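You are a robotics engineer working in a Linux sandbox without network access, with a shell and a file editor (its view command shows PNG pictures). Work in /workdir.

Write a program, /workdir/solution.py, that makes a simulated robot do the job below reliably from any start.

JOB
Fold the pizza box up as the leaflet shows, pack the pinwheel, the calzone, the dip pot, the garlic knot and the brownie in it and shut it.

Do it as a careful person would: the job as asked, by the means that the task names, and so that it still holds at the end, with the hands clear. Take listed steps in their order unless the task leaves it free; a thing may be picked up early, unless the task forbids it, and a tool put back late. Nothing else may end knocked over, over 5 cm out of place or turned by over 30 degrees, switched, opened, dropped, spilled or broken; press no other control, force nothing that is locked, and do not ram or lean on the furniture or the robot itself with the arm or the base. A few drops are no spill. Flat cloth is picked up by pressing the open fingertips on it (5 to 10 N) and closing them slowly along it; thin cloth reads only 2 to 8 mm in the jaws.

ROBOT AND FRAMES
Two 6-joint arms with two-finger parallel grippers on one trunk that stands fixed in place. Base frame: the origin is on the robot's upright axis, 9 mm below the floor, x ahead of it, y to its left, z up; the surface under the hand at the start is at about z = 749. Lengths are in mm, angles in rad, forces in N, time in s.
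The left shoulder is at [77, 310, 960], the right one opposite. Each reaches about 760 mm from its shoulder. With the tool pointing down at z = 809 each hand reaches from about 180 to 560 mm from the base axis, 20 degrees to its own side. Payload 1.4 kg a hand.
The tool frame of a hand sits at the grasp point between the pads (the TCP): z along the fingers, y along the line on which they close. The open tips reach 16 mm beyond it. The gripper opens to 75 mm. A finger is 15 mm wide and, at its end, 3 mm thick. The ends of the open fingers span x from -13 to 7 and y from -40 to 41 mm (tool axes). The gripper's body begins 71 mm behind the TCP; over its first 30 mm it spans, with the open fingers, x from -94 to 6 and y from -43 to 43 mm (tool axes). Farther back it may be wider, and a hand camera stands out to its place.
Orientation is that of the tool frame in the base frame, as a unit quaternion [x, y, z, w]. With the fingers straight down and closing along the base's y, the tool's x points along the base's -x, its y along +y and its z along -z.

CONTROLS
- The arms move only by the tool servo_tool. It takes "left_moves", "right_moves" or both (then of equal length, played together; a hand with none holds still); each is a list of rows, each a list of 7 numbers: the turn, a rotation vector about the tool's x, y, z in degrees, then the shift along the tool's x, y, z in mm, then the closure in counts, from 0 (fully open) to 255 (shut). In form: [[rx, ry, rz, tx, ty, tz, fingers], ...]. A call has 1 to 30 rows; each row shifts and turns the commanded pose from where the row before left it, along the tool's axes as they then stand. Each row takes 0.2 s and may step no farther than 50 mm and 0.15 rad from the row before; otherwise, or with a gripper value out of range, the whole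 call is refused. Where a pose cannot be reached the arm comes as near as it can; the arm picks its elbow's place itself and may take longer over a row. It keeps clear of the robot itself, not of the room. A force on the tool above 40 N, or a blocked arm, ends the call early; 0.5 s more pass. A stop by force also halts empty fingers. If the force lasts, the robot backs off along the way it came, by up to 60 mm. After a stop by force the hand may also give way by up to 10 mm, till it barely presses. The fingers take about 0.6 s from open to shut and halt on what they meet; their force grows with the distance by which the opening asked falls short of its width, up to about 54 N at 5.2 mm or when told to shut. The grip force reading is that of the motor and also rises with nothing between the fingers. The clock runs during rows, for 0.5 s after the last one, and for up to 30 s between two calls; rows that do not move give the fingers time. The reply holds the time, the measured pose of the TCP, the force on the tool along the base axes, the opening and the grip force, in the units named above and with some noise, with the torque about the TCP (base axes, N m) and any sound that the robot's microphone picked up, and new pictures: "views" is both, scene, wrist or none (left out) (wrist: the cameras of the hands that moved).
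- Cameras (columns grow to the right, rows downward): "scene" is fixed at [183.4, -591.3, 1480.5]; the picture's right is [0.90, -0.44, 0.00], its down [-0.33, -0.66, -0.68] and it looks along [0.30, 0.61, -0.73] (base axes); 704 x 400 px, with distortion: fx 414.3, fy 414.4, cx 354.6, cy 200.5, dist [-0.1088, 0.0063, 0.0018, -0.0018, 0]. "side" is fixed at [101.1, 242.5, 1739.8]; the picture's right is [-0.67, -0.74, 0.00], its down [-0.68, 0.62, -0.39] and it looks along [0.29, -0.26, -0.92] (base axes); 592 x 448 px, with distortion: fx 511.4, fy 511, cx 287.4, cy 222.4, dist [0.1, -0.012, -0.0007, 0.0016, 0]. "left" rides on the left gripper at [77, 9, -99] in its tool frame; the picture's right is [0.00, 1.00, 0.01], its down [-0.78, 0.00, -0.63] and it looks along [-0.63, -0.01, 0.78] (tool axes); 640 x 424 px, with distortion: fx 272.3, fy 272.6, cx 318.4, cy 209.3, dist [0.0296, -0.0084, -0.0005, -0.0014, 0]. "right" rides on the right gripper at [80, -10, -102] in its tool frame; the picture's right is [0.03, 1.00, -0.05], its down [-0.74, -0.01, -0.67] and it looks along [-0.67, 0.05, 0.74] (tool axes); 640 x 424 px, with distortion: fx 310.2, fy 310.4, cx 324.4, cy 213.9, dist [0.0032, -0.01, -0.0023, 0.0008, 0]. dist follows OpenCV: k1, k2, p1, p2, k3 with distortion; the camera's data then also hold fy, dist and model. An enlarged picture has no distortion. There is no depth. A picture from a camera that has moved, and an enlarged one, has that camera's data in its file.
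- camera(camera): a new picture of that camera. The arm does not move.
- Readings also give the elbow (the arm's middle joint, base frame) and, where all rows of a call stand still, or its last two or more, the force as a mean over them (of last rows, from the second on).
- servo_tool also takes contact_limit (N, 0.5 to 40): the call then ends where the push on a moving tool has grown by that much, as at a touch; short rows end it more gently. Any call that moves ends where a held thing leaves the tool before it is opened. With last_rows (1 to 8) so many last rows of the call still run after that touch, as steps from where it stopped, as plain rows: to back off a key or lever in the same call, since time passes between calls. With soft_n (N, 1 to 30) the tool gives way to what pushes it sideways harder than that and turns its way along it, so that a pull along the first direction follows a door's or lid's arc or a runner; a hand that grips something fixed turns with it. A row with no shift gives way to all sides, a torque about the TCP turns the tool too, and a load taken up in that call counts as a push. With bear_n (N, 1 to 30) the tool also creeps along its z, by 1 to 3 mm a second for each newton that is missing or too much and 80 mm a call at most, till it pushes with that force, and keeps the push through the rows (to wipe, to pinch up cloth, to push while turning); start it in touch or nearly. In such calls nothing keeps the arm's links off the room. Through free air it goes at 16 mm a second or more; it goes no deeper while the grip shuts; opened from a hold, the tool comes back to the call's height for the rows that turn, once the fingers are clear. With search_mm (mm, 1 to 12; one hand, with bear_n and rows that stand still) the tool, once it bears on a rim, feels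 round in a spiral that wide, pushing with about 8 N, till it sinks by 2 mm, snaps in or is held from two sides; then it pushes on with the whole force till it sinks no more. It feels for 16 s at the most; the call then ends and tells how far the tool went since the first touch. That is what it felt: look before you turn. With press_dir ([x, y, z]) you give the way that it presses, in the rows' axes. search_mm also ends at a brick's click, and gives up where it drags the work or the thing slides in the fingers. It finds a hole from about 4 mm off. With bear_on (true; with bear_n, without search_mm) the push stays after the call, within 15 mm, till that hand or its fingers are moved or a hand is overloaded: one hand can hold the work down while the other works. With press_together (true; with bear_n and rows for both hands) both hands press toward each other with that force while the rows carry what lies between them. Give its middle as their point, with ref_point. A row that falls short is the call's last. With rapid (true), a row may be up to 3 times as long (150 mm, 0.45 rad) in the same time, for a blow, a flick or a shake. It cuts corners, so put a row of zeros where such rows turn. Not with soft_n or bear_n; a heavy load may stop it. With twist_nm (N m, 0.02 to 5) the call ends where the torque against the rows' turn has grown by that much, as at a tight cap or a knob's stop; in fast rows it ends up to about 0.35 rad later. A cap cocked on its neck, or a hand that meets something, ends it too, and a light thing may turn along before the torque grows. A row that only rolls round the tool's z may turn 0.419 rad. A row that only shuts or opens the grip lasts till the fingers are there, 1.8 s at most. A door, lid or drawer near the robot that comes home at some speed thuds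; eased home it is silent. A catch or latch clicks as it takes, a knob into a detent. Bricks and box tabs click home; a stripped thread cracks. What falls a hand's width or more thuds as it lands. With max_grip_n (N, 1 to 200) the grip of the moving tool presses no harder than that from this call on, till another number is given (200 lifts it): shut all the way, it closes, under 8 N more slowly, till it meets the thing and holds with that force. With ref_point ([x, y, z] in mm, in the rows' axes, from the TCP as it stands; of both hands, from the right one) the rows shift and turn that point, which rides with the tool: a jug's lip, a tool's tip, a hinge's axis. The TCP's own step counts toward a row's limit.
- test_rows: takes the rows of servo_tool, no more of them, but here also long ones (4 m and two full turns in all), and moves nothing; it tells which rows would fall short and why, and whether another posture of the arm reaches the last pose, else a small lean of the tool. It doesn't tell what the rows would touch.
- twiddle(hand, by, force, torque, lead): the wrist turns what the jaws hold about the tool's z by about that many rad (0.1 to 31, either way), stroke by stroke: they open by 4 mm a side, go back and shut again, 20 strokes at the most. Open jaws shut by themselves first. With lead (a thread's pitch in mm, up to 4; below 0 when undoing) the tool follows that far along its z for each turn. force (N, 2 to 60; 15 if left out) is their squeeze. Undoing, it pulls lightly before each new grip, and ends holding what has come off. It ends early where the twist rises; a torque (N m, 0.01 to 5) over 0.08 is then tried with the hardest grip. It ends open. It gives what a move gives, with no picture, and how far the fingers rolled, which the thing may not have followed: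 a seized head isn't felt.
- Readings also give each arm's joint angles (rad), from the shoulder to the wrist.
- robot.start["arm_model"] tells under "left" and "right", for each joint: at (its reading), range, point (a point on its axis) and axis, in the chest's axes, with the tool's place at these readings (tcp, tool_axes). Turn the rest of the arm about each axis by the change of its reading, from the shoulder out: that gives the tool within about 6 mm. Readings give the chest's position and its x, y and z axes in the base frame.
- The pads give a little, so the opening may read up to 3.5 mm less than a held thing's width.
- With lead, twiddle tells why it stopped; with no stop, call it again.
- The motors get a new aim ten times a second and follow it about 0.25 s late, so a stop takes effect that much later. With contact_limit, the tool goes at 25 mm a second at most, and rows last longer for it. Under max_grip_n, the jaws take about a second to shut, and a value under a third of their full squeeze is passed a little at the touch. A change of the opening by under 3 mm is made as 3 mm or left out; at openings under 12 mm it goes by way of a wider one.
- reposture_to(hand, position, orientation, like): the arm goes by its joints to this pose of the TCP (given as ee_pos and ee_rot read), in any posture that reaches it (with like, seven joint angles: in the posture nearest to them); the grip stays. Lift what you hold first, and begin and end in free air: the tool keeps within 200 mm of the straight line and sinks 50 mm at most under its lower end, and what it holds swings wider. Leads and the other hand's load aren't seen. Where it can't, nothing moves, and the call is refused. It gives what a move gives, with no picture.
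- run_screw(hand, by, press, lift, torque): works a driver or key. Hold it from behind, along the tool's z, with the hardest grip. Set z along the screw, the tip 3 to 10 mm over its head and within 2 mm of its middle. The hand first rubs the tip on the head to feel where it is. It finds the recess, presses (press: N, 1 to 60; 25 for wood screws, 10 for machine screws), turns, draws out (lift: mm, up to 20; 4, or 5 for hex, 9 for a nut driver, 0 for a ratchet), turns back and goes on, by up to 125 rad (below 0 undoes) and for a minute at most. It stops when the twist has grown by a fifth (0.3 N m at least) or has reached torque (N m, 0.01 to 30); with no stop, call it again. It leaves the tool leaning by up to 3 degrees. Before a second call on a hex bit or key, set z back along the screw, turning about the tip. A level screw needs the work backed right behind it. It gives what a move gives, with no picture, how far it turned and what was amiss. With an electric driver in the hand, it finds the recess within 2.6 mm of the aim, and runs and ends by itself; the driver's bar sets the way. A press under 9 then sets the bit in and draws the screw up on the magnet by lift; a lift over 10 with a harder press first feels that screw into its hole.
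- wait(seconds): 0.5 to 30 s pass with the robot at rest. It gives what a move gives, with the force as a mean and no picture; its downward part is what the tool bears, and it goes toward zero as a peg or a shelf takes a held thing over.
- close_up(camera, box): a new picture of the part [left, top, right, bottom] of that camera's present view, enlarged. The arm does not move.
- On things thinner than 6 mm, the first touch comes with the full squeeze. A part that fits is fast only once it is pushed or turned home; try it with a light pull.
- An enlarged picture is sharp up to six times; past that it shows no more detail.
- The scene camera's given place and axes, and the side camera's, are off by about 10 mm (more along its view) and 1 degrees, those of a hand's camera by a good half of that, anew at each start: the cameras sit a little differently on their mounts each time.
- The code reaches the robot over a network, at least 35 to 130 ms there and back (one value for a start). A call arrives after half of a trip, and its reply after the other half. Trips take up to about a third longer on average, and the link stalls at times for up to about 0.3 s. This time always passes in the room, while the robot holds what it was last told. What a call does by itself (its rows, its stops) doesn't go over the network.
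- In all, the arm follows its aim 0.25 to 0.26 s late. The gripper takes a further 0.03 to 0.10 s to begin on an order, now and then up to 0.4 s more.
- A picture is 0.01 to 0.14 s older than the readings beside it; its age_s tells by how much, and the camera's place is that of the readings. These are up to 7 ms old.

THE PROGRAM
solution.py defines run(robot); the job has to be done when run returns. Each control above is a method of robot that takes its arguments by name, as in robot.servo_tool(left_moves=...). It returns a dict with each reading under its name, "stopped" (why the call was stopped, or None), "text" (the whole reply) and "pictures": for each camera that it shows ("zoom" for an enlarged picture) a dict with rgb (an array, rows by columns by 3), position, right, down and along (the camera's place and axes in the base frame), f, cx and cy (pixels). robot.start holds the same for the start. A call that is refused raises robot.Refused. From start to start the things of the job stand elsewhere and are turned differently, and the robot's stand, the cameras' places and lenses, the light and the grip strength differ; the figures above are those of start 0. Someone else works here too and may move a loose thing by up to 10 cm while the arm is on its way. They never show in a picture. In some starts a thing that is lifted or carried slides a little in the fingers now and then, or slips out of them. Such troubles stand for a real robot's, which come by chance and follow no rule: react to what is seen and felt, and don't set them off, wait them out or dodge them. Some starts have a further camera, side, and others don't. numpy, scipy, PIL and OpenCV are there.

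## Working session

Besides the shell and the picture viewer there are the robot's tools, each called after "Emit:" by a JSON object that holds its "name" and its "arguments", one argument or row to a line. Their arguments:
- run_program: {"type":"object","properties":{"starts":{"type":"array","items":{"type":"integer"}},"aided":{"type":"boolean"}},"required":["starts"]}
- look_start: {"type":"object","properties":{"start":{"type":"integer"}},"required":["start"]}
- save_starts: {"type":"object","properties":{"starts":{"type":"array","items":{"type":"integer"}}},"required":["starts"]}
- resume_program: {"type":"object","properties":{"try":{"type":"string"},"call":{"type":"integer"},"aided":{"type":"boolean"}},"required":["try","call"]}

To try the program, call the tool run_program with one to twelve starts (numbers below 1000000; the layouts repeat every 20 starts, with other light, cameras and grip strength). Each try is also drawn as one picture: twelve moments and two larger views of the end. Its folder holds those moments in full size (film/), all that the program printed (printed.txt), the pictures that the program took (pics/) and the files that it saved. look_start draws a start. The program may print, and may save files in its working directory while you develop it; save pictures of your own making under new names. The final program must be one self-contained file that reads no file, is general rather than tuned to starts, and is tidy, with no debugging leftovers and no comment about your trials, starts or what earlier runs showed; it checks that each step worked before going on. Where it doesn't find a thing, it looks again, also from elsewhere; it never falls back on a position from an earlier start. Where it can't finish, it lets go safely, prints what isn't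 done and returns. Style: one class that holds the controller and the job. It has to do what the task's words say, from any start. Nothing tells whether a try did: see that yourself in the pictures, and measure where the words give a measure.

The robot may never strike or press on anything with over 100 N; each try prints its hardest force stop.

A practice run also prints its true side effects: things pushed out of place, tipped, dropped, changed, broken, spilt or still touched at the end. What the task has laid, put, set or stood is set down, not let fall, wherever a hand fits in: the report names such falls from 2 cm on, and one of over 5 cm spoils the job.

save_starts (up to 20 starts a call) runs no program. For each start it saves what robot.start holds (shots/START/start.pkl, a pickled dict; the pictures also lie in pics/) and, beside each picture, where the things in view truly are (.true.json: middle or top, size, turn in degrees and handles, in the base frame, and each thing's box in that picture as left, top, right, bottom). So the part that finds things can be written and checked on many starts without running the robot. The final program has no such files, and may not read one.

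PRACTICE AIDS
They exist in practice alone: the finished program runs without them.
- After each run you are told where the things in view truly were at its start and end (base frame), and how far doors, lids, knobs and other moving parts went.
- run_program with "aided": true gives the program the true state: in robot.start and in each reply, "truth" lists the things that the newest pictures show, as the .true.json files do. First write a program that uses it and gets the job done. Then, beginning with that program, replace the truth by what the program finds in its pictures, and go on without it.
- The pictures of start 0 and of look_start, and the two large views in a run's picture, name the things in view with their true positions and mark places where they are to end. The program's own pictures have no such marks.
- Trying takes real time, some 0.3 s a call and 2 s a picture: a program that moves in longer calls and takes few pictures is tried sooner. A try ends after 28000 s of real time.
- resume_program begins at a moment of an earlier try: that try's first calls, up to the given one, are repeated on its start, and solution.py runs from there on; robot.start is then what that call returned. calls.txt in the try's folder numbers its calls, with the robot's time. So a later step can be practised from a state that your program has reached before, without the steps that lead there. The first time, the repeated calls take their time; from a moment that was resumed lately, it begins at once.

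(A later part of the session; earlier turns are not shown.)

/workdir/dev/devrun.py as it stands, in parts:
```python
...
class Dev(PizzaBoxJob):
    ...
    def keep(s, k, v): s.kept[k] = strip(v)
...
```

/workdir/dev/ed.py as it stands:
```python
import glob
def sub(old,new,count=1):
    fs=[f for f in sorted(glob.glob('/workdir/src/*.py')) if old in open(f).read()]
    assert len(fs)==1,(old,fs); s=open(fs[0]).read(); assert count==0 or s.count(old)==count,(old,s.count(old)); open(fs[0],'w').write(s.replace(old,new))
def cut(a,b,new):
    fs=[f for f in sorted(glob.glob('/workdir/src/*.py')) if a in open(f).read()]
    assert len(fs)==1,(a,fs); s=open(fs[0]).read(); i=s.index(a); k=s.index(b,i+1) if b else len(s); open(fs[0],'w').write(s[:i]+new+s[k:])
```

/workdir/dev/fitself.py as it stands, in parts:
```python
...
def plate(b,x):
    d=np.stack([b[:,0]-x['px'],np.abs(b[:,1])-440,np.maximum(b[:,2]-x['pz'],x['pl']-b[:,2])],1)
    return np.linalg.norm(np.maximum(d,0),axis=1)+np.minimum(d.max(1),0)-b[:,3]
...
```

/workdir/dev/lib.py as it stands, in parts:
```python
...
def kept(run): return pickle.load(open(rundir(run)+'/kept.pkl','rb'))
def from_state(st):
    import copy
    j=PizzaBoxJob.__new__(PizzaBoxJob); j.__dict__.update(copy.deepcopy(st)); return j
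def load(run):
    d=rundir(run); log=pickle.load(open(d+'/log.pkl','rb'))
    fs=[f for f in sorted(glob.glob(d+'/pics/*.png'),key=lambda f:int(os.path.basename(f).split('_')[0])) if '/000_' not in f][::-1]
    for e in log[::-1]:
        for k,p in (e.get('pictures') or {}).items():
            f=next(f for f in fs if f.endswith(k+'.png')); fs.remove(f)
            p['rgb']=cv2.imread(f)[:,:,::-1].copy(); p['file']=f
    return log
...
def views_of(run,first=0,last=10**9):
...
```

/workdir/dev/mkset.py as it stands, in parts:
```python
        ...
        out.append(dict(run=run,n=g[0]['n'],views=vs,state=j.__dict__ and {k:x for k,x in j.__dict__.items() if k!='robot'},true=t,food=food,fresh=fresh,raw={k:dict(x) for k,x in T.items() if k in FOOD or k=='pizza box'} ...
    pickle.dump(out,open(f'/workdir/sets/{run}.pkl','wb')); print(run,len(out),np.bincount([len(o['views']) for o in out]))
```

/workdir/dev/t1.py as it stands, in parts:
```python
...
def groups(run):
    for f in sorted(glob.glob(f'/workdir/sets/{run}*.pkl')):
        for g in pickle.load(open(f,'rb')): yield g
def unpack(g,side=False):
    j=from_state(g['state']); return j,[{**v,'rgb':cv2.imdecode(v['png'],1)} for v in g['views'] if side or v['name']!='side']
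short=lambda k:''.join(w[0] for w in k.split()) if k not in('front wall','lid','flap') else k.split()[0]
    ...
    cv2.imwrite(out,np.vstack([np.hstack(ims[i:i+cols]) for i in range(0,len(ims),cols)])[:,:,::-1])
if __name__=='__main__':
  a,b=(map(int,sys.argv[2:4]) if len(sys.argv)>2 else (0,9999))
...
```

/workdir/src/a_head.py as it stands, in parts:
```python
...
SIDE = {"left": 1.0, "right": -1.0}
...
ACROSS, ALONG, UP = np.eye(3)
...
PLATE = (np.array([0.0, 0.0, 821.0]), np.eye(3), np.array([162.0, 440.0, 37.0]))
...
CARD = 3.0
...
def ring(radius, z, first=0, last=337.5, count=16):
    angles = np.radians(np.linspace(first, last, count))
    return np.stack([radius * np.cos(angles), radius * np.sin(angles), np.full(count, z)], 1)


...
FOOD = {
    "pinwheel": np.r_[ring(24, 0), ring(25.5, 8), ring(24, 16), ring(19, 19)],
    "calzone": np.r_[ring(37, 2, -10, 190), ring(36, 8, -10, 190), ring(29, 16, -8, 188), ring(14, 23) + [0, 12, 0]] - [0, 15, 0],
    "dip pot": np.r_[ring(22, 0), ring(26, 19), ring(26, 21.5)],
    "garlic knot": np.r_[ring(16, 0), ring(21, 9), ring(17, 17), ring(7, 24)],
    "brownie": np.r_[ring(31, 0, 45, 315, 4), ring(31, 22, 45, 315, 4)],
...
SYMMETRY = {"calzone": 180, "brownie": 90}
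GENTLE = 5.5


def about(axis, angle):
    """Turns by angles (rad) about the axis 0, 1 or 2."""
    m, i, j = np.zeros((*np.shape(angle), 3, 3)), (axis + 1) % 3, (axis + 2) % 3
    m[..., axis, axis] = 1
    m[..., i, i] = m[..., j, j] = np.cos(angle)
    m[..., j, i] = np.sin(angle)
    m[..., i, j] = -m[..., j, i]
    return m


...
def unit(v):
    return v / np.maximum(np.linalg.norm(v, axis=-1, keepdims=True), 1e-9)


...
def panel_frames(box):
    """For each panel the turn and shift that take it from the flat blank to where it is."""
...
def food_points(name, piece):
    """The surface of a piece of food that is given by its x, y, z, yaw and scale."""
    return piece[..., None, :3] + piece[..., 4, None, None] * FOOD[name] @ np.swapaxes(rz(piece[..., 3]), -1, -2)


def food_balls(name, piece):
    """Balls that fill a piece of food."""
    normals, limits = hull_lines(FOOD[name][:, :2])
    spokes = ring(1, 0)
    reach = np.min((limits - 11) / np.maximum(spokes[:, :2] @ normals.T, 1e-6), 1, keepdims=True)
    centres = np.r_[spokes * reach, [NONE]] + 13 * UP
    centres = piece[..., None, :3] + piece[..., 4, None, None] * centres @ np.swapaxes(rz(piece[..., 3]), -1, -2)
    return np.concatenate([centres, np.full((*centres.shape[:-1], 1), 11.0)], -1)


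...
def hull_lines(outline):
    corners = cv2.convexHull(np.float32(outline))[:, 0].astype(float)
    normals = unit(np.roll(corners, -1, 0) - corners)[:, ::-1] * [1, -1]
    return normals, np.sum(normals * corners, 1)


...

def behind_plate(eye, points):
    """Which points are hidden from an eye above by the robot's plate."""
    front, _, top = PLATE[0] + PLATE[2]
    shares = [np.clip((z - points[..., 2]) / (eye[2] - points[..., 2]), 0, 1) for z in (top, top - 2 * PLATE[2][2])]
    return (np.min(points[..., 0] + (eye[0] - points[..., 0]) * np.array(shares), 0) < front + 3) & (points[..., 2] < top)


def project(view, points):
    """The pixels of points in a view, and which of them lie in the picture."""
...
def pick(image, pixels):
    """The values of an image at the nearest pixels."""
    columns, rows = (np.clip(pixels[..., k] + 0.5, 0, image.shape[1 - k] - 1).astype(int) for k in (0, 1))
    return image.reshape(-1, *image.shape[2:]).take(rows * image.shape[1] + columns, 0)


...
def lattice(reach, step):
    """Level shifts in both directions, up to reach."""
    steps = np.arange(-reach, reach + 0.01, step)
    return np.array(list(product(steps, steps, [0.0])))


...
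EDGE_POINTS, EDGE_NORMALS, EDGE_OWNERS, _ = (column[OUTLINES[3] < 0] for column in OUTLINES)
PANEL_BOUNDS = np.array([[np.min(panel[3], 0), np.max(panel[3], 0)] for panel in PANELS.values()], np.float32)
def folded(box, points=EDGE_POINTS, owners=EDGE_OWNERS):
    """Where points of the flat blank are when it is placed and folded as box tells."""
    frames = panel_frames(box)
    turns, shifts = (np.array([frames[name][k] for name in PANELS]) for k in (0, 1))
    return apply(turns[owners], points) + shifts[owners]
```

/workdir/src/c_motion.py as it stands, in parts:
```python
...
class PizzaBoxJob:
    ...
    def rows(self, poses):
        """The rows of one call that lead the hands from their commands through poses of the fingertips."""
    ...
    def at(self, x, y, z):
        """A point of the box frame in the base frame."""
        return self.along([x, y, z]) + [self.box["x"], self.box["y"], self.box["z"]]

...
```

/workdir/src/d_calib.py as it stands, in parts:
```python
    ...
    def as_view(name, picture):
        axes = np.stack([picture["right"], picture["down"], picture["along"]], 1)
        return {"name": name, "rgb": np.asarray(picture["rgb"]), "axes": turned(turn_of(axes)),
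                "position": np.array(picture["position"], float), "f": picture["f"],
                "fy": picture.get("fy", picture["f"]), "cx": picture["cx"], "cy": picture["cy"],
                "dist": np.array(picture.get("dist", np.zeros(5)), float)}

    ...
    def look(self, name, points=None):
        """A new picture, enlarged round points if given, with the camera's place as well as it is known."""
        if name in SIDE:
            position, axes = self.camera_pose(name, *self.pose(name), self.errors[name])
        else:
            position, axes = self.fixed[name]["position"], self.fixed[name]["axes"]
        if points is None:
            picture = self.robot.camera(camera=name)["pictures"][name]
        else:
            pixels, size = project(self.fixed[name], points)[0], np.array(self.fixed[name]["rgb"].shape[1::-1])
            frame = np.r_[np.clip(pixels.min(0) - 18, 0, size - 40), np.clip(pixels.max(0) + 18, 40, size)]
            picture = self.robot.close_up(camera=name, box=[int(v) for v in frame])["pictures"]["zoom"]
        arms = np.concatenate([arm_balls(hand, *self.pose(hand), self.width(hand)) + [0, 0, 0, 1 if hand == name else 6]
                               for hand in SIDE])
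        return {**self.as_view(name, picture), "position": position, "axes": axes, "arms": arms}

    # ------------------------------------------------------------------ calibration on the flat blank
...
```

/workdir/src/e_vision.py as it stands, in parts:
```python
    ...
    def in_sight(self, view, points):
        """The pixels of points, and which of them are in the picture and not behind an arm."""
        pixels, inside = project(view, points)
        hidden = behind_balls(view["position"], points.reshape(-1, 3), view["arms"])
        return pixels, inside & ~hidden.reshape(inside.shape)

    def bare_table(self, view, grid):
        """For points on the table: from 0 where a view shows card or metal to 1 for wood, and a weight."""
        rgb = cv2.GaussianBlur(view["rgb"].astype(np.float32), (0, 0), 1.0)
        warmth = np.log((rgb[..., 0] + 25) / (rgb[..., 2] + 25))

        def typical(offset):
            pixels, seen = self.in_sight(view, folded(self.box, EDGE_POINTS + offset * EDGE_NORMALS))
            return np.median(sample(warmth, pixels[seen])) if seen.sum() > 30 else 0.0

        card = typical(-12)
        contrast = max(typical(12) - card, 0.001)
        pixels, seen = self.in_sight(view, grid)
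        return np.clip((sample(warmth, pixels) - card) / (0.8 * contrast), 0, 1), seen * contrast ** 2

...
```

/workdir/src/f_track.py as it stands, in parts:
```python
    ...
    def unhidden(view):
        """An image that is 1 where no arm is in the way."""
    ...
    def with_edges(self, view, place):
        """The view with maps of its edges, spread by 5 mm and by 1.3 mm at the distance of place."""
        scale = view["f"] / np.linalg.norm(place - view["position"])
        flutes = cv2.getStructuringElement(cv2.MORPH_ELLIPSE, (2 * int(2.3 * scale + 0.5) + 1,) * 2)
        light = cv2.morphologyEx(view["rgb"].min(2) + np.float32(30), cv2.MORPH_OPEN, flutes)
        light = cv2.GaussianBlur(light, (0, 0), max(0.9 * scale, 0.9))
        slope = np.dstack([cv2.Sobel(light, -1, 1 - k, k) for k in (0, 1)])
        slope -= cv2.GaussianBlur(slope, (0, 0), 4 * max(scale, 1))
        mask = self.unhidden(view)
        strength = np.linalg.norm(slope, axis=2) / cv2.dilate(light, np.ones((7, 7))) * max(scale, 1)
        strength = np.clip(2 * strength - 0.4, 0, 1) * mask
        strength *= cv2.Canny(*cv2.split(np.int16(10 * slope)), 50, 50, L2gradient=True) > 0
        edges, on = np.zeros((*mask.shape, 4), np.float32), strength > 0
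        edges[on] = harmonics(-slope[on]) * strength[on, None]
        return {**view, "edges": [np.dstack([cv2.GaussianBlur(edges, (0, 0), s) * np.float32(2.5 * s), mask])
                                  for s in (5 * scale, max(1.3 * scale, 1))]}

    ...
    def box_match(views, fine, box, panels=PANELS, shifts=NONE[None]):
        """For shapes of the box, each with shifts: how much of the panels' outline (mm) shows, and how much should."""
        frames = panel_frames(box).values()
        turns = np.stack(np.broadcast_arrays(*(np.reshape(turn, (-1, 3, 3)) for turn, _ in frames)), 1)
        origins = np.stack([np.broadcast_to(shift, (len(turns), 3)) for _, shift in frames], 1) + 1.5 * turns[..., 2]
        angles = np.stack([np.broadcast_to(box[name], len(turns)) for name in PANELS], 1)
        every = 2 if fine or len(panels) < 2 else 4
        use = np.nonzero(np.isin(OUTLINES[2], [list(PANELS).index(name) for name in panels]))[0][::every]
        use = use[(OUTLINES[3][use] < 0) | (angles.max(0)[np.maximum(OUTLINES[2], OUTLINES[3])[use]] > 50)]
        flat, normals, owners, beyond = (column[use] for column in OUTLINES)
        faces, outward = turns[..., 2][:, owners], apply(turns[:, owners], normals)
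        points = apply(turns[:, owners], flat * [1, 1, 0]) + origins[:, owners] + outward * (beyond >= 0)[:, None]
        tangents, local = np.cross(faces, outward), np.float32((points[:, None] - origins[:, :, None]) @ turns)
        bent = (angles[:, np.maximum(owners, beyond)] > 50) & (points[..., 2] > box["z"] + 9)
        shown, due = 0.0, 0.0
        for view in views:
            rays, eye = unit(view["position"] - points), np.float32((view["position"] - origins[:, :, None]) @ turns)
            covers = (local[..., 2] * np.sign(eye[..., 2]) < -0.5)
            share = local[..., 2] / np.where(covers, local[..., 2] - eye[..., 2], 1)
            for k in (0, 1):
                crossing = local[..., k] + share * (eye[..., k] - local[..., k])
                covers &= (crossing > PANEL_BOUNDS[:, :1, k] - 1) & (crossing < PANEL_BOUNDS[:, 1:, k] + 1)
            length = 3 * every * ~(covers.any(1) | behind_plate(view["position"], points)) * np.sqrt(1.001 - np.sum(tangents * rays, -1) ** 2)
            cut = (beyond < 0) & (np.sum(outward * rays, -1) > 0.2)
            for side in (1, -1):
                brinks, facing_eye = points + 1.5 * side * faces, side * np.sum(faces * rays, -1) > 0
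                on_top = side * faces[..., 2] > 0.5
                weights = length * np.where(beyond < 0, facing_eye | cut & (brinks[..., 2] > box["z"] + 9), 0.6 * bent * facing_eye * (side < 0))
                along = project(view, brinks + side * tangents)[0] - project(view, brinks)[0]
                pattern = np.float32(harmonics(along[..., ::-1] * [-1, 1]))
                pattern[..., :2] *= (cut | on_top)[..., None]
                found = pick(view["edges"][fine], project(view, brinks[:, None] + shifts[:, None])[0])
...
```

View /tmp/m.png

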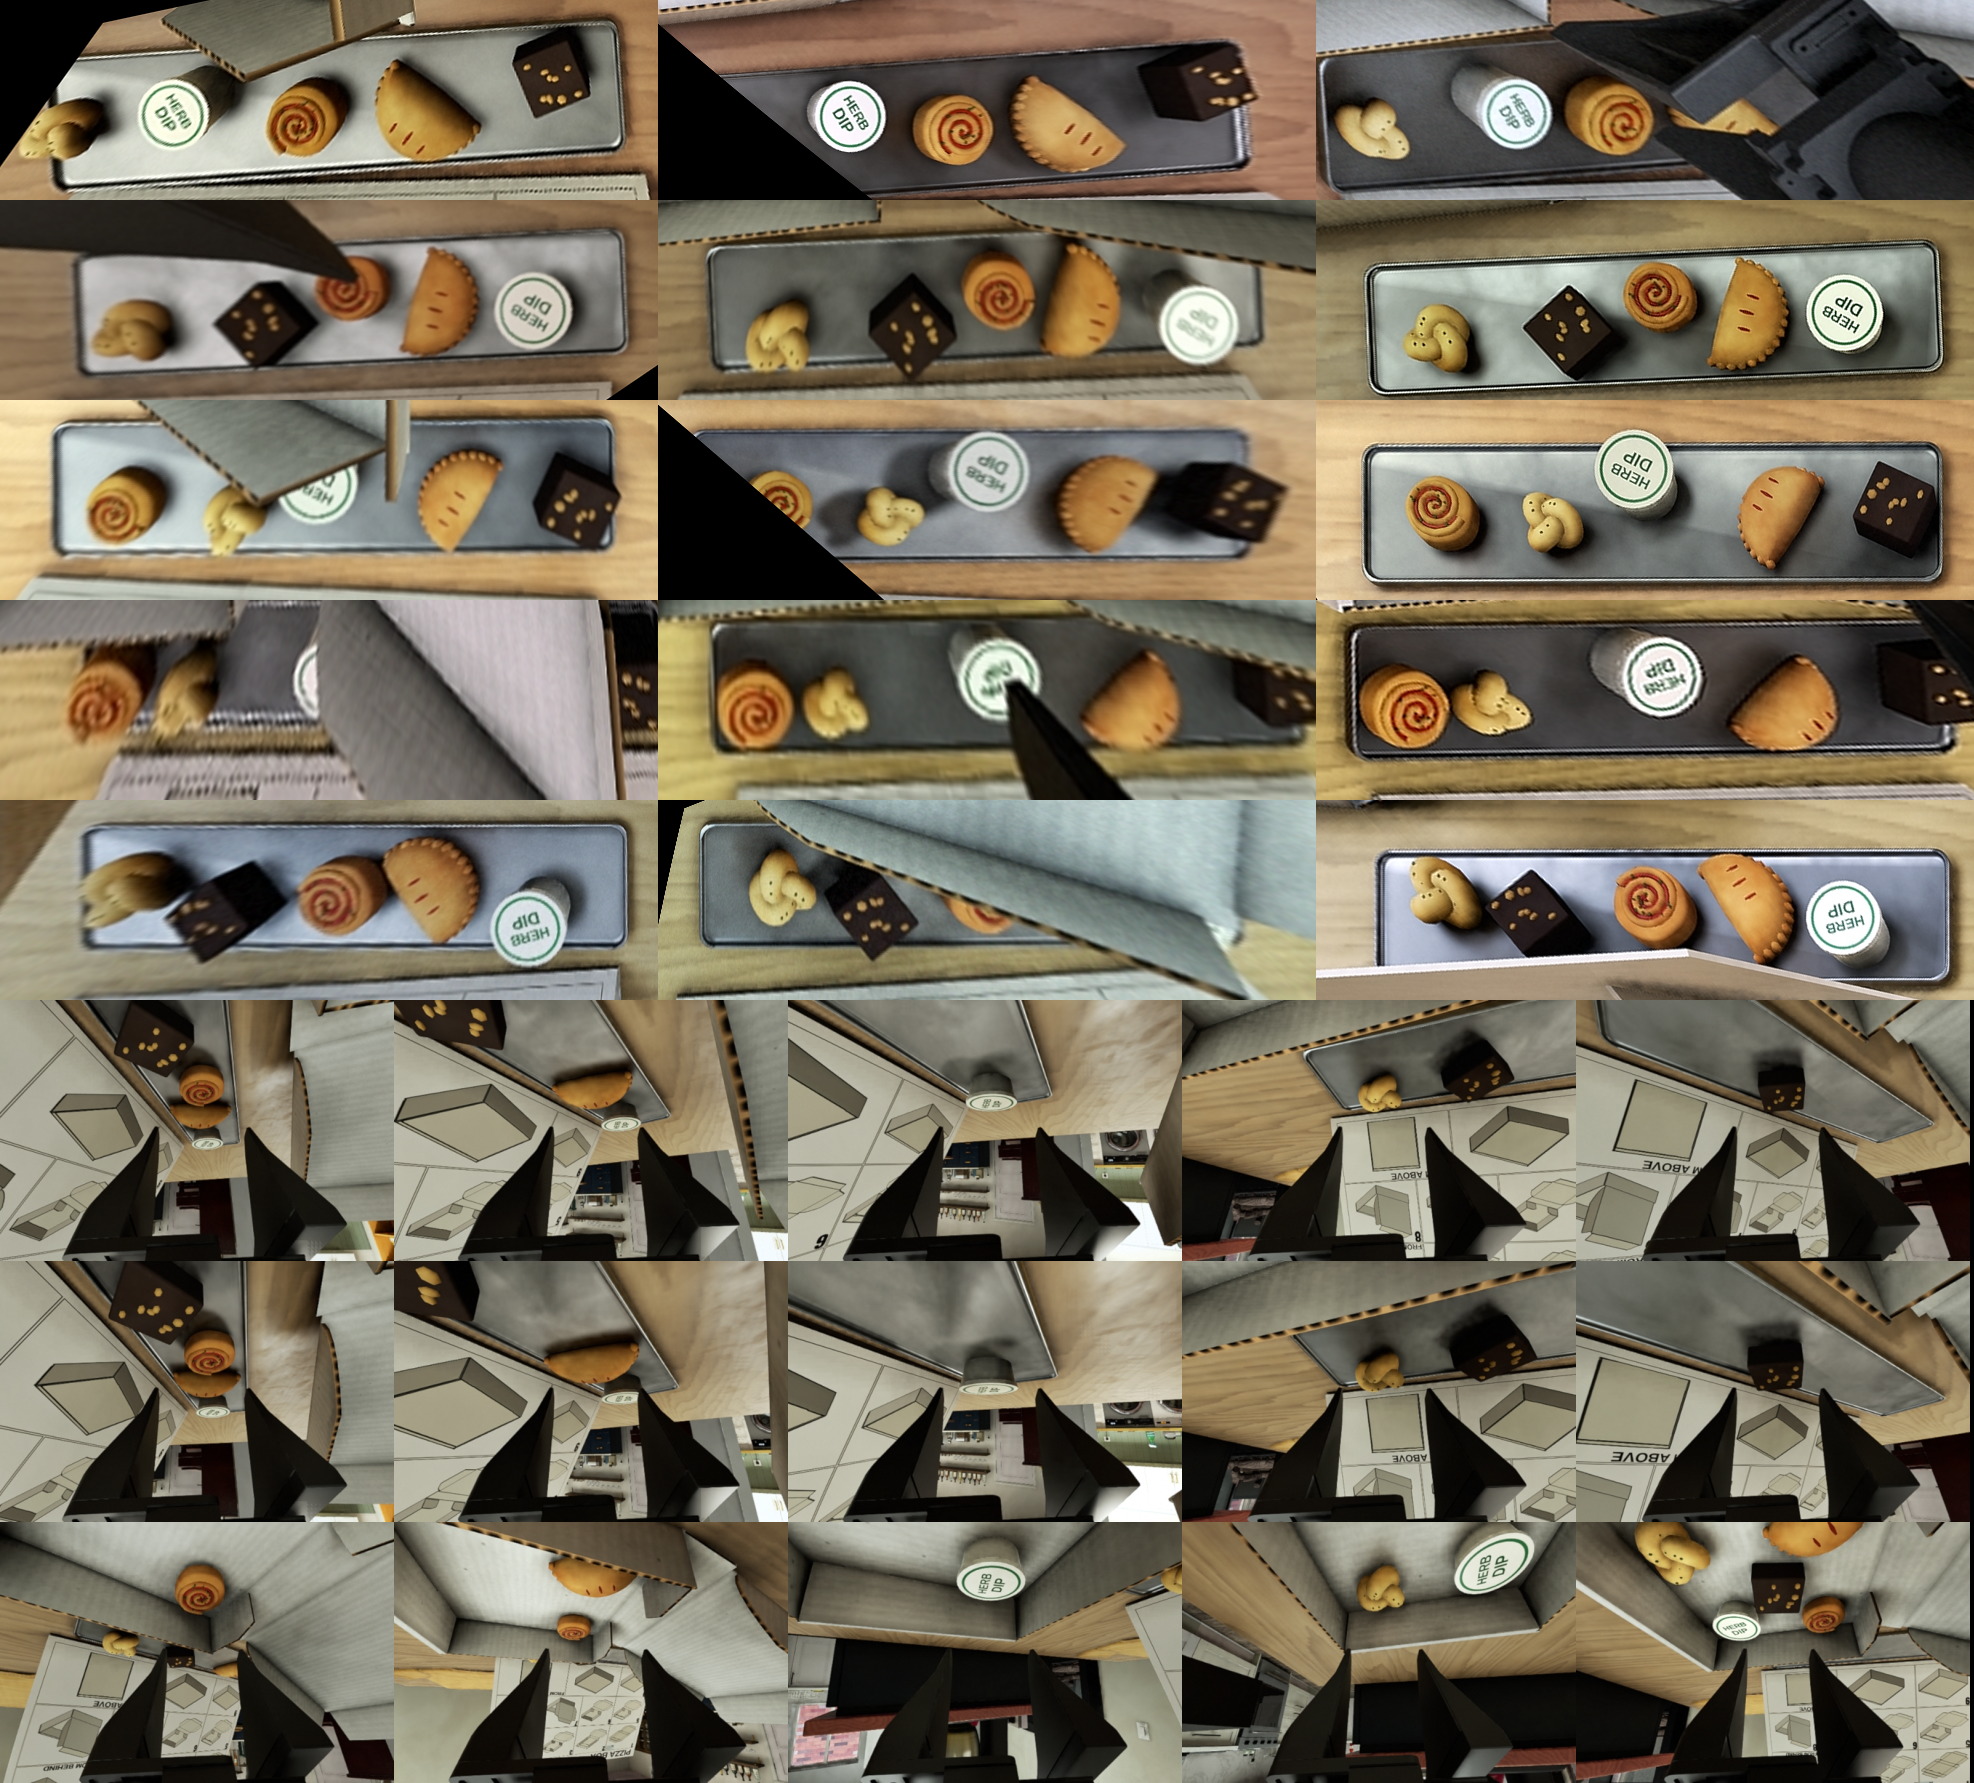

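```bash
cd /workdir && export OMP_NUM_THREADS=1; cat > dev/mkwhite.py <<'EOF'
exec(open('/workdir/dev/lib.py').read())
f='/workdir/sets/white.pk'; W=pickle.load(open(f,'rb')) if os.path.exists(f) else {}
for d in sorted(x for a in sys.argv[1:] for x in glob.glob(f'/workdir/runs/{a}*')):
    run=os.path.basename(d); cal=kept(run)['mark cal']; j=from_state(cal); V=views_of(run,cal['n']-10,cal['n']); W[run]={}
    T={t['name']:t for v in V for t in v['truth'] or []}
    for v in V:
        px,seen=j.in_sight(v,folded(j.box,EDGE_POINTS-12*EDGE_NORMALS))
        if seen.sum()>50: W[run][v['name']]=np.median(pick(v['rgb'],px[seen]),0)
    sh=kept(run)['cal'][0]
    print(run,{k:np.int32(x).tolist() for k,x in W[run].items()},[np.int32(np.percentile([s['white'] for s in sh[h]],[0,50,100])).tolist() for h in SIDE])
    if all(k in T for k in FOOD):
        off=cal['off']; food={k:np.array([*(np.array(T[k]['centre'][:2])+off[:2]),T[k]['foot_top_z'][0]+off[2],T[k]['yaw'],T[k]['size'][1]/np.ptp(FOOD[k][:,1])]) for k in FOOD}
        vs=[{**{k:x for k,x in v.items() if k not in('job','truth','rgb')},'png':cv2.imencode('.png',v['rgb'])[1]} for v in V[-4:]]
        pickle.dump([dict(run=run,n=V[-4]['n'],views=vs,state=cal,true=cal['box'],food=food,fresh=list(FOOD))],open(f'/workdir/sets/s{run}.pkl','wb'))
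pickle.dump(W,open(f,'wb'))
EOF
python3 dev/mkwhite.py 059 057_start1 056_start2 054_start5 056_start8 2>&1 | cut -c1-200; ls sets; cat > /tmp/v.py <<'EOF'
exec(open('/workdir/dev/t1.py').read().split("if __name__")[0]); W=pickle.load(open('/workdir/sets/white.pk','rb'))
S={}
for g in [*groups('s0'),*[g for g in groups('059') if g['true']['flap']>40 and g['true']['lid']<50]]:
    j,V=unpack(g,True)
    for v in V:
        if v['name'] not in W[g['run']]: continue
        w=W[g['run']][v['name']]; L=np.log(v['rgb']/w+.08)
        for k,f in g['food'].items():
            if k not in g['fresh'] or f[2]>j.box['z']+10: continue
            px,seen=j.in_sight(v,f[:3]+lattice(10,2)+19*UP)
            if seen.all():
                c=pick(L,px); x=np.c_[c[:,0],c[:,0]-c[:,1],c[:,1]-c[:,2]]; S.setdefault(k,[]).append(np.r_[np.median(x,0),x.std(0)])
        for k,p in(('wood',j.blocks['tray'][0]+j.blocks['tray'][1]@[0,250,0]),('tray',j.blocks['tray'][0]+j.blocks['tray'][1]@[-25,190,4]),('base',j.at(0,0,3))):
            px,seen=j.in_sight(v,p+lattice(10,2))
            if seen.all():
                c=pick(L,px); x=np.c_[c[:,0],c[:,0]-c[:,1],c[:,1]-c[:,2]]; S.setdefault(k,[]).append(np.r_[np.median(x,0),x.std(0)])
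for k,x in S.items(): print('%-12s'%k,len(x),*np.percentile(x,[15,50,90],0).T)
EOF
python3 /tmp/v.py
```

```text
054_start5 {'side': [216, 231, 215], 'scene': [225, 241, 230], 'left': [221, 207, 204], 'right': [188, 192, 183]} [[189, 209, 228], [164, 201, 219]]
056_start2 {'side': [227, 206, 188], 'scene': [230, 231, 222], 'left': [248, 253, 249], 'right': [210, 215, 198]} [[159, 236, 254], [180, 201, 216]]
056_start8 {'side': [226, 206, 192], 'scene': [236, 239, 235], 'left': [211, 221, 211], 'right': [193, 193, 184]} [[197, 206, 219], [179, 197, 212]]
057_start1 {'side': [241, 244, 248], 'scene': [254, 250, 252], 'left': [210, 203, 204], 'right': [246, 251, 235]} [[170, 202, 216], [197, 232, 246]]
057_start10 {'side': [232, 224, 228], 'scene': [218, 225, 240], 'left': [247, 247, 226], 'right': [237, 232, 242]} [[114, 220, 239], [203, 233, 249]]
057_start12 {'side': [185, 193, 175], 'scene': [188, 197, 177], 'left': [235, 236, 215], 'right': [237, 225, 195]} [[157, 190, 213], [138, 166, 223]]
057_start16 {'side': [243, 255, 248], 'scene': [235, 239, 217], 'left': [253, 234, 230], 'right': [235, 238, 210]} [[191, 231, 250], [191, 211, 243]]
059_start10 {'side': [225, 217, 221], 'scene': [218, 225, 241], 'left': [254, 253, 234], 'right': [250, 245, 253]} [[114, 218, 239], [209, 229, 248]]
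059_start11 {'side': [190, 203, 192], 'scene': [200, 206, 188], 'left': [185, 178, 168], 'right': [193, 194, 183]} [[149, 165, 184], [176, 193, 206]]
059_start12 {'side': [189, 198, 180], 'scene': [188, 196, 176], 'left': [226, 228, 207], 'right': [222, 209, 181]} [[156, 192, 204], [121, 183, 219]]
059_start13 {'side': [225, 234, 221], 'scene': [219, 223, 206], 'left': [214, 225, 215], 'right': [206, 210, 211]} [[180, 210, 232], [196, 212, 231]]
059_start15 {'side': [220, 233, 233], 'scene': [197, 210, 207], 'left': [253, 245, 232], 'right': [232, 240, 221]} [[157, 202, 239], [176, 197, 220]]
059_start19 {'side': [220, 210, 208], 'scene': [208, 200, 200], 'left': [212, 202, 206], 'right': [235, 247, 236]} [[193, 213, 236], [181, 211, 234]]
059_start3 {'side': [255, 246, 233], 'scene': [249, 248, 254], 'left': [188, 196, 204], 'right': [242, 255, 253]} [[128, 157, 182], [164, 211, 252]]
059_start6 {'side': [211, 195, 193], 'scene': [233, 207, 200], 'left': [204, 206, 197], 'right': [190, 186, 181]} [[170, 193, 211], [154, 184, 202]]
059_start10.pkl
059_start11.pkl
059_start12.pkl
059_start13.pkl
059_start15.pkl
059_start19.pkl
059_start3.pkl
059_start6.pkl
s054_start5.pkl
s056_start2.pkl
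s056_start8.pkl
s057_start1.pkl
s057_start10.pkl
s057_start12.pkl
s057_start16.pkl
s059_start10.pkl
s059_start11.pkl
s059_start12.pkl
s059_start13.pkl
s059_start15.pkl
s059_start19.pkl
s059_start3.pkl
s059_start6.pkl
white.pk
pinwheel     214 [-0.43 -0.26 -0.12] [0.36 0.46 0.56] [0.4  0.58 0.69] [0.11 0.17 0.28] [0.09 0.15 0.29] [0.08 0.16 0.25]
calzone      185 [-0.15 -0.    0.09] [0.19 0.26 0.34] [0.41 0.53 0.62] [0.06 0.1  0.18] [0.04 0.07 0.16] [0.05 0.08 0.15]
dip pot      220 [-0.08  0.04  0.18] [-0.05 -0.03 -0.  ] [0.01 0.03 0.06] [0.1  0.22 0.47] [0.02 0.04 0.1 ] [0.01 0.04 0.09]
garlic knot  209 [-0.14 -0.    0.1 ] [0.1  0.14 0.2 ] [0.36 0.46 0.55] [0.09 0.14 0.22] [0.03 0.04 0.05] [0.06 0.09 0.14]
brownie      183 [-1.38 -1.23 -0.99] [0.19 0.23 0.26] [0.05 0.17 0.29] [0.3  0.35 0.43] [0.03 0.04 0.07] [0.1  0.15 0.19]
wood         155 [-0.28 -0.09  0.08] [0.06 0.14 0.23] [0.13 0.26 0.35] [0.01 0.03 0.29] [0.   0.01 0.03] [0.01 0.01 0.08]
tray         173 [-1.05 -0.43 -0.05] [-0.03 -0.    0.05] [-0.04  0.    0.06] [0.03 0.13 0.52] [0.   0.01 0.08] [0.01 0.01 0.09]
base         194 [-1.49  0.06  0.16] [-0.    0.    0.22] [-0.    0.    0.14] [0.01 0.01 0.47] [0.   0.   0.08] [0.   0.   0.11]
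```

```bash
cd /workdir && export OMP_NUM_THREADS=1; cat > /tmp/e.py <<'EOF'
exec(open('/workdir/dev/ed.py').read())
sub('''def behind_plate(eye, points):
    """Which points are hidden from an eye above by the robot's plate."""
    front, _, top = PLATE[0] + PLATE[2]
    shares = [np.clip((z - points[..., 2]) / (eye[2] - points[..., 2]), 0, 1) for z in (top, top - 2 * PLATE[2][2])]
    return (np.min(points[..., 0] + (eye[0] - points[..., 0]) * np.array(shares), 0) < front + 3) & (points[..., 2] < top)
''','''def mid_planes(box):
    """For each shape that box holds, the axes of all panels and their origins halfway through the card."""
    frames = panel_frames(box).values()
    turns = np.stack(np.broadcast_arrays(*(np.reshape(turn, (-1, 3, 3)) for turn, _ in frames)), 1)
    return turns, np.stack([np.broadcast_to(shift, (len(turns), 3)) for _, shift in frames], 1) + CARD / 2 * turns[..., 2]


def covered(eye, points, turns, origins):
    """Which points are hidden from an eye above by panels with these mid planes, or by the robot's plate."""
    near, far = (np.float32((p - origins[:, :, None]) @ turns) for p in (points[..., None, :, :], eye))
    covers = near[..., 2] * np.sign(far[..., 2]) < -0.5
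    share = near[..., 2] / np.where(covers, near[..., 2] - far[..., 2], 1)
    for k in (0, 1):
        crossing = near[..., k] + share * (far[..., k] - near[..., k])
        covers &= (crossing > PANEL_BOUNDS[:, :1, k] - 1) & (crossing < PANEL_BOUNDS[:, 1:, k] + 1)
    (x, _, z), (front, _, top) = np.moveaxis(points, -1, 0), PLATE[0] + PLATE[2]
    passes = [x + (eye[0] - x) * np.maximum(level - z, 0) / np.maximum(eye[2] - z, 1) for level in (top, top - 2 * PLATE[2][2])]
    return covers.any(1) | (np.minimum(*passes) < front + 3) & (z < top)
''')
cut('''        frames = panel_frames(box).values()
        turns = np.stack(''','''        angles = np.stack([np.broadcast_to(box[name]''','''        turns, origins = mid_planes(box)
''')
sub('''        tangents, local = np.cross(faces, outward), np.float32((points[:, None] - origins[:, :, None]) @ turns)
''','''        tangents = np.cross(faces, outward)
''')
cut('''            rays, eye = unit(view["position"] - points)''','''            cut = (beyond < 0)''','''            rays, hidden = unit(view["position"] - points), covered(view["position"], points, turns, origins)
            length = 3 * every * ~hidden * np.sqrt(1.001 - np.sum(tangents * rays, -1) ** 2)
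''')
cut('''        """The pixels of points, and which of them are in the picture and not behind an arm."""''','''    def bare_table(''','''        """The pixels of points, and which of them are in the picture and behind neither an arm nor the box."""
        pixels, inside = project(view, points)
        hidden = covered(view["position"], points.reshape(-1, 3), *mid_planes(self.box)).reshape(inside.shape)
        return pixels, inside & ~hidden & (pick(view["free"], pixels) > 0)

''')
sub('''        return {**self.as_view(name, picture), "position": position, "axes": axes, "arms": arms}
''','''        view = {**self.as_view(name, picture), "position": position, "axes": axes, "arms": arms}
        return {**view, "free": self.unhidden(view)}
''')
sub('''        mask = self.unhidden(view)
''','''        mask = view["free"]
''')
sub('''GENTLE = 5.5
''','''GENTLE = 5.5

# The colour of each piece against white card (logs of red, red / green and green / blue),
# how much it varies, and in which direction it differs from what lies round it.
COLOURS = {
    "pinwheel": ((-0.25, 0.48, 0.58), (0.4, 0.19, 0.25), (0, 1, 1)),
    "calzone": ((-0.03, 0.27, 0.55), (0.3, 0.1, 0.17), (0.2, 1, 1)),
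    "dip pot": ((0.0, -0.03, 0.03), (0.35, 0.06, 0.07), (1, 0, 0)),
    "garlic knot": ((-0.03, 0.14, 0.48), (0.3, 0.07, 0.17), (0.3, 0.5, 1.3)),
    "brownie": ((-1.25, 0.23, 0.15), (0.4, 0.1, 0.25), (-0.7, 1.5, 0)),
}
''')
sub('''def food_balls(name, piece):''','''def food_borders(name, piece, eye):
    """Pairs of points, one within and one without the outline of a piece as the eye sees it."""
    if name == "dip pot":
        radii = np.array([[23.8, 18, 24.3, 24], [20.8, 20.8, 28, 31]])
        return piece[:3] + piece[4] * np.array([np.concatenate([ring(r, 21.5, count=24) for r in row]) for row in radii])
    middle, spokes = piece[:3] + 11 * UP, ring(1, 0, 0, 345, 24)[:, :2]
    ray, rays = middle - eye, food_points(name, piece) - eye
    plane = unit(np.array([np.cross(ray, UP), np.cross(ray, np.cross(ray, UP))]))
    normals, limits = hull_lines(rays @ plane.T * (ray @ ray / (rays @ ray))[:, None])
    gaps = np.array([[-2, -5], [2, 4]])[..., None, None]
    reach = np.min((limits + gaps) / np.maximum(spokes @ normals.T, 1e-6), -1, keepdims=True)
    return middle + (spokes * reach).reshape(2, -1, 2) @ plane


def food_balls(name, piece):''')
EOF
python3 /tmp/e.py; cat > src/f_tray.py <<'EOF'

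    # ------------------------------------------------------------------ finding the food

    def with_colours(self, view):
        """The view with, for each piece, an image of how like it the colour is and one in which it stands out."""
        logs = np.log(cv2.GaussianBlur(np.float32(view["rgb"] / self.white[view["name"]]), (0, 0), 0.6) + np.float32(0.08))
        colour = logs @ np.float32([[1, 1, 0], [0, -1, 1], [0, 0, -1]])
        cues = {name: (np.exp(-np.sum(((colour - np.float32(usual)) / np.float32(spread)) ** 2, -1) / 2), colour @ np.float32(way))
                for name, (usual, spread, way) in COLOURS.items()}
        ink = np.minimum(cv2.morphologyEx(colour[..., 1], cv2.MORPH_BLACKHAT, np.ones((9, 9))), -colour[..., 1])
        paper = cv2.morphologyEx(cues["dip pot"][0], cv2.MORPH_CLOSE, np.ones((9, 9)))
        cues["dip pot"] = (paper * np.minimum(cv2.GaussianBlur(np.clip(40 * ink - 1.5, 0, 4), (0, 0), 4), 1), logs[..., 0])
        return {**view, "cues": cues}

    def food_spots(self, views):
        """For each piece the few places on the table where a patch of its colour and size shows."""
        cell = 4.0
        grid = np.moveaxis(np.mgrid[170:760:cell, -600:600:cell, 0:1], 0, -1)[:, :, 0] + (self.box["z"] + 3.5) * UP
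        sights = [self.in_sight(view, grid + 17 * UP) for view in views]
        spots = {}
        for name in FOOD:
            plan = sum(pick(view["cues"][name][0], pixels) * seen for view, (pixels, seen) in zip(views, sights))
            plan = plan / (sum(seen for _, seen in sights) + 0.7)
            patch = cv2.GaussianBlur(plan, (0, 0), 10 / cell)
            patch -= cv2.morphologyEx(patch, cv2.MORPH_OPEN, cv2.getStructuringElement(cv2.MORPH_ELLIPSE, (17, 17)))
            patch *= patch == cv2.dilate(patch, np.ones((11, 11)))
            spots[name] = grid.reshape(-1, 3)[np.argsort(-patch.ravel())[:3]]
        return spots

    def fit_piece(self, views, name, piece):
        """The place, turn and size near those of piece that match the views best; how well (0 to 1); how much shows."""
        period = {"calzone": 360, "brownie": 90}.get(name, 0)
        crown = np.r_[ring(5, 19)[::2], ring(13, 17)]
        sights = []
        for view in views:
            pairs = self.in_sight(view, food_borders(name, piece, view["position"]))[1].all(0)
            tops = self.in_sight(view, piece[:3] + crown)[1]
            if tops.any():
                sights.append((view, pairs / len(pairs), tops / len(tops)))
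        amount = sum(tops.sum() for _, _, tops in sights)

        def match(piece, shifts):
            colour, contrast = np.zeros((2, len(shifts)))
            for view, pairs, tops in sights:
                like, stark = view["cues"][name]
                colour += pick(like, project(view, piece[:3] + crown + shifts[:, None])[0]) @ tops
                within, without = pick(stark, project(view, food_borders(name, piece, view["position"])[:, None] + shifts[:, None])[0])
                contrast += np.tanh(3 * (within - without)) @ pairs
            contrast /= sum(pairs.sum() for _, pairs, _ in sights) + 0.1
            scores = np.maximum(contrast, 0) * np.sqrt(colour / (amount + 0.01)) - 2 * (piece[4] - 1) ** 2
            return scores.max(), piece + [*shifts[scores.argmax()], 0, 0]

        for shifts, turns, sizes in ((lattice(12, 3), np.arange(0, max(period, 1), 15), [0]),
                                     (lattice(3, 1), np.arange(-9, 10, 3) if period else [0], [0]),
                                     (lattice(1.5, 0.75), [0], [-0.06, -0.03, 0, 0.03, 0.06])):
            score, piece = max((match(piece + [0, 0, 0, *change], shifts) for change in product(turns, sizes)),
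                               key=lambda fit: fit[0])
        return piece, score, amount

    def search_food(self, views):
        """Find the pieces of food; one whose last place does not show is taken to be still there."""
        views = [self.with_colours(view) for view in views]
        options = {}
        for name, spots in self.food_spots(views).items():
            last = self.food.get(name)
            options[name] = [(0.2, None)]
            if last is not None:
                piece, score, amount = self.fit_piece(views, name, last)
                options[name].append(((score * amount + 0.12) / (amount + 0.3) + 0.05, piece if score * amount > 0.25 else last))
                spots = spots[np.linalg.norm(spots - last[:3], axis=1) > 10]
            for spot in spots:
                piece, score, amount = self.fit_piece(views, name, np.r_[spot, 0, 1])
                options[name].append((score * amount / (amount + 0.3), piece))

        def merit(choice):
            places = np.array([piece[:2] for _, piece in choice if piece is not None]).reshape(-1, 2)
            return sum(score for score, _ in choice) - np.sum(cdist(places, places) < 27) + len(places)

        best = max(product(*options.values()), key=merit)
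        self.food = {name: piece for name, (_, piece) in zip(options, best) if piece is not None}
        self.keep("options", options)
EOF
sed -i "s/j=from_state(g\['state'\]); return j,\[{\*\*v,'rgb':cv2.imdecode(v\['png'\],1)} for v in g\['views'\] if side or v\['name'\]!='side'\]/j=from_state(g['state']); V=[{**v,'rgb':cv2.imdecode(v['png'],1)} for v in g['views'] if side or v['name']!='side']; return j,[{**v,'free':j.unhidden(v)} for v in V]/" dev/t1.py
cat > dev/t4.py <<'EOF'
"""t4.py SETPREFIX [prior]: offline food search"""
exec(open('/workdir/dev/t1.py').read().split("if __name__")[0]); from multiprocessing import Pool
W=pickle.load(open('/workdir/sets/white.pk','rb')); mode=sys.argv[2] if len(sys.argv)>2 else ''
def one(gs):
    g=gs[-1]; j=unpack(g)[0]; V=[v for h in gs for v in unpack(h)[1]]; j.box.update({**g['true'],'z':j.box['z']})
    if not hasattr(j,'white'): j.white=W[g['run']]
    K={}; j.keep=lambda k,v:K.update({k:v})
    j.food={k:f+[2,-2,0,4,0] for k,f in g['food'].items()} if mode=='spot' else {}
    t0=time.time(); j.search_food(V); o=[]; E={}
    for k,f in g['food'].items():
        near=[s for s,p in K['options'][k] if p is not None and np.linalg.norm(p[:2]-f[:2])<10]; far=[s for s,p in K['options'][k] if p is not None and np.linalg.norm(p[:2]-f[:2])>=10]
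        e=j.food[k]-f if k in j.food else np.full(5,99.); per={'calzone':360,'brownie':90}.get(k); e[3]=(e[3]+per/2)%per-per/2 if per else 0; E[k]=np.r_[e[[0,1,3]],100*e[4],100*max(near+[0]),100*max(far+[0])]
        if np.abs(e[:2]).max()>5 or abs(e[3])>8 or max(near+[0])<max(far+[.15])+.12: o.append('%s%s %s'%(k[:3],'' if k in g['fresh'] else '?',np.int32(E[k]).tolist()))
    return g['run'][2:].replace('_start','/'),g['n'],time.time()-t0,o,E
if __name__=='__main__':
    G=list(groups(sys.argv[1]))
    if sys.argv[1][0]=='s': GS=[[g] for g in G]
    elif mode=='spot': GS=[[g] for g in G if len(g['views'])<3 and g['views'][0]['name'] in SIDE]
    else: GS=[[p,g] for g,p,n in zip(G[1:],G,G[2:]+G[:1]) if min(len(g['views']),len(p['views']))>2 and g['views'][2]['zoom'] and p['views'][2]['zoom'] and 0<g['n']-p['n']<12 and g['true']['flap']>40 and not(len(n['views'])>3 and 0<n['n']-g['n']<12)]
    with Pool(2) as p: R=p.map(one,GS,1)
    for r in R:
        if r[3]: print(r[0],r[1],*r[3])
    print(len(R),'time',np.mean([r[2] for r in R]))
    for k in FOOD:
        x=np.array([r[4][k] for r in R]); print('%-12s'%k,'median',np.median(x,0).round(1),'mad',(1.48*np.median(np.abs(x-np.median(x,0)),0)).round(1))
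EOF
python3 dev/t4.py s0; python3 dev/t4.py 059
```

```text
6/2 94 dip [0, 0, 0, 0, 26, 0] gar [3, -1, 0, 4, 48, 41]
6/8 92 bro [142, 280, -9, -1, 0, 28]
7/1 96 gar [-60, 47, 0, -4, 0, 41]
7/10 94 gar [1, -1, 0, 4, 49, 40] bro [0, 0, -12, -1, 61, 30]
7/12 96 dip [99, 99, 0, 9900, 12, 0]
7/16 96 dip [99, 99, 0, 9900, 4, 0] gar [2, 0, 0, 4, 49, 42]
9/10 94 dip [2, 3, 0, 1, 22, 0] gar [2, 2, 0, 1, 45, 40] bro [-2, 1, 18, 4, 59, 31]
9/11 96 dip [0, -2, 0, 4, 21, 0]
9/12 94 cal [-5, 2, -3, -4, 72, 27] dip [99, 99, 0, 9900, 10, 0] bro [-5, 4, 2, -2, 64, 15]
9/13 98 dip [99, 99, 0, 9900, 13, 0]
9/15 96 gar [2, -6, 0, -5, 40, 19]
9/6 96 cal [1, -5, 3, -1, 59, 29]
15 time 0.5574512163798014
pinwheel     median [-1.1 -0.6  0.  -0.1 66.5 33.9] mad [0.9 2.7 0.  2.7 2.2 8.8]
calzone      median [ 0.2 -0.9  0.  -0.5 68.5 33.5] mad [2.6 2.3 1.5 3.8 5.3 6.3]
dip pot      median [-0.2  0.9  0.   2.2 28.   0.2] mad [ 2.5  2.2  0.   1.9 12.2  0.3]
garlic knot  median [ 0.8 -0.9  0.   0.  48.3 29.5] mad [ 2.5  2.5  0.   6.1  4.2 14.4]
brownie      median [-0.8  1.3  0.  -2.6 60.7 15.6] mad [ 1.1  1.6  3.   2.1  3.9 11.7]
9/10 1045 cal [6, 2, 6, -3, 61, 41] gar [2, 0, 0, 4, 48, 39]
9/11 1028 dip [0, -1, 0, 4, 21, 0]
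9/13 1116 dip [0, 0, 0, 0, 23, 0]
9/13 1270 dip [-2, 0, 0, 0, 24, 0]
9/19 1257 gar [-81, 135, 0, -3, 0, 27]
9/19 1497 dip [99, 99, 0, 9900, 12, 0]
10 time 0.9326899766921997
pinwheel     median [-0.2 -0.2  0.   2.9 63.  32.6] mad [1.  2.1 0.  2.9 2.2 5.2]
calzone      median [-1.  -0.3 -0.5 -3.4 65.1 41.9] mad [1.9 0.6 3.  2.9 5.8 5.6]
dip pot      median [-1.1  0.6  0.   0.7 30.7  0.3] mad [1.3 2.3 0.  1.3 9.8 0.3]
garlic knot  median [-0.6 -0.7  0.  -1.1 49.  29.2] mad [2.  1.9 0.  1.4 3.5 5.1]
brownie      median [-1.5  0.9 -1.5 -2.3 60.7 21.2] mad [1.  3.4 2.2 1.7 5.  2.8]
```

```bash
cd /workdir && export OMP_NUM_THREADS=1; cat > dev/t5.py <<'EOF'
"""t5.py SET N NAME ...: crops round a food with the cue"""
exec(open('/workdir/dev/t1.py').read().split("if __name__")[0]); W=pickle.load(open('/workdir/sets/white.pk','rb')); rows=[]
A=sys.argv[1:]
for run,n,name in zip(A[::3],A[1::3],A[2::3]):
    g=[g for g in pickle.load(open(f'/workdir/sets/{run}.pkl','rb')) if g['n']==int(n)][0]; j,V=unpack(g); j.box.update({**g['true'],'z':j.box['z']}); name=[k for k in FOOD if k.startswith(name)][0]; f=g['food'][name]; ims=[]
    if not hasattr(j,'white'): j.white=W[g['run']]
    for v in V:
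        v=j.with_colours(v); (u,w),_=project(v,f[:3]+10*UP); s=1.9*np.linalg.norm(f[:3]-v['position'])/v['f']; M=np.array([[s,0,140-s*u],[0,s,110-s*w]])
        im=cv2.warpAffine(v['rgb'],M,(280,220)); px,seen=j.in_sight(v,food_borders(name,f,v['position'])[:,:24])
        for p in px[seen]: cv2.circle(im,tuple(np.int32(M@[*p,1])),1,(0,0,255),-1)
        ims+=[im,cv2.warpAffine(np.uint8(255*np.clip(v['cues'][name][0],0,1))[...,None].repeat(3,2),M,(280,220))]
    rows.append(np.hstack((ims+[0*im]*6)[:6]))
cv2.imwrite('/tmp/m.png',np.vstack(rows)[:,:,::-1])
EOF
python3 dev/t5.py s056_start8 92 bro s057_start1 96 gar s057_start16 96 dip s059_start13 98 dip 059_start19 1257 gar 059_start19 1497 dip
```

```text
(no output)
```

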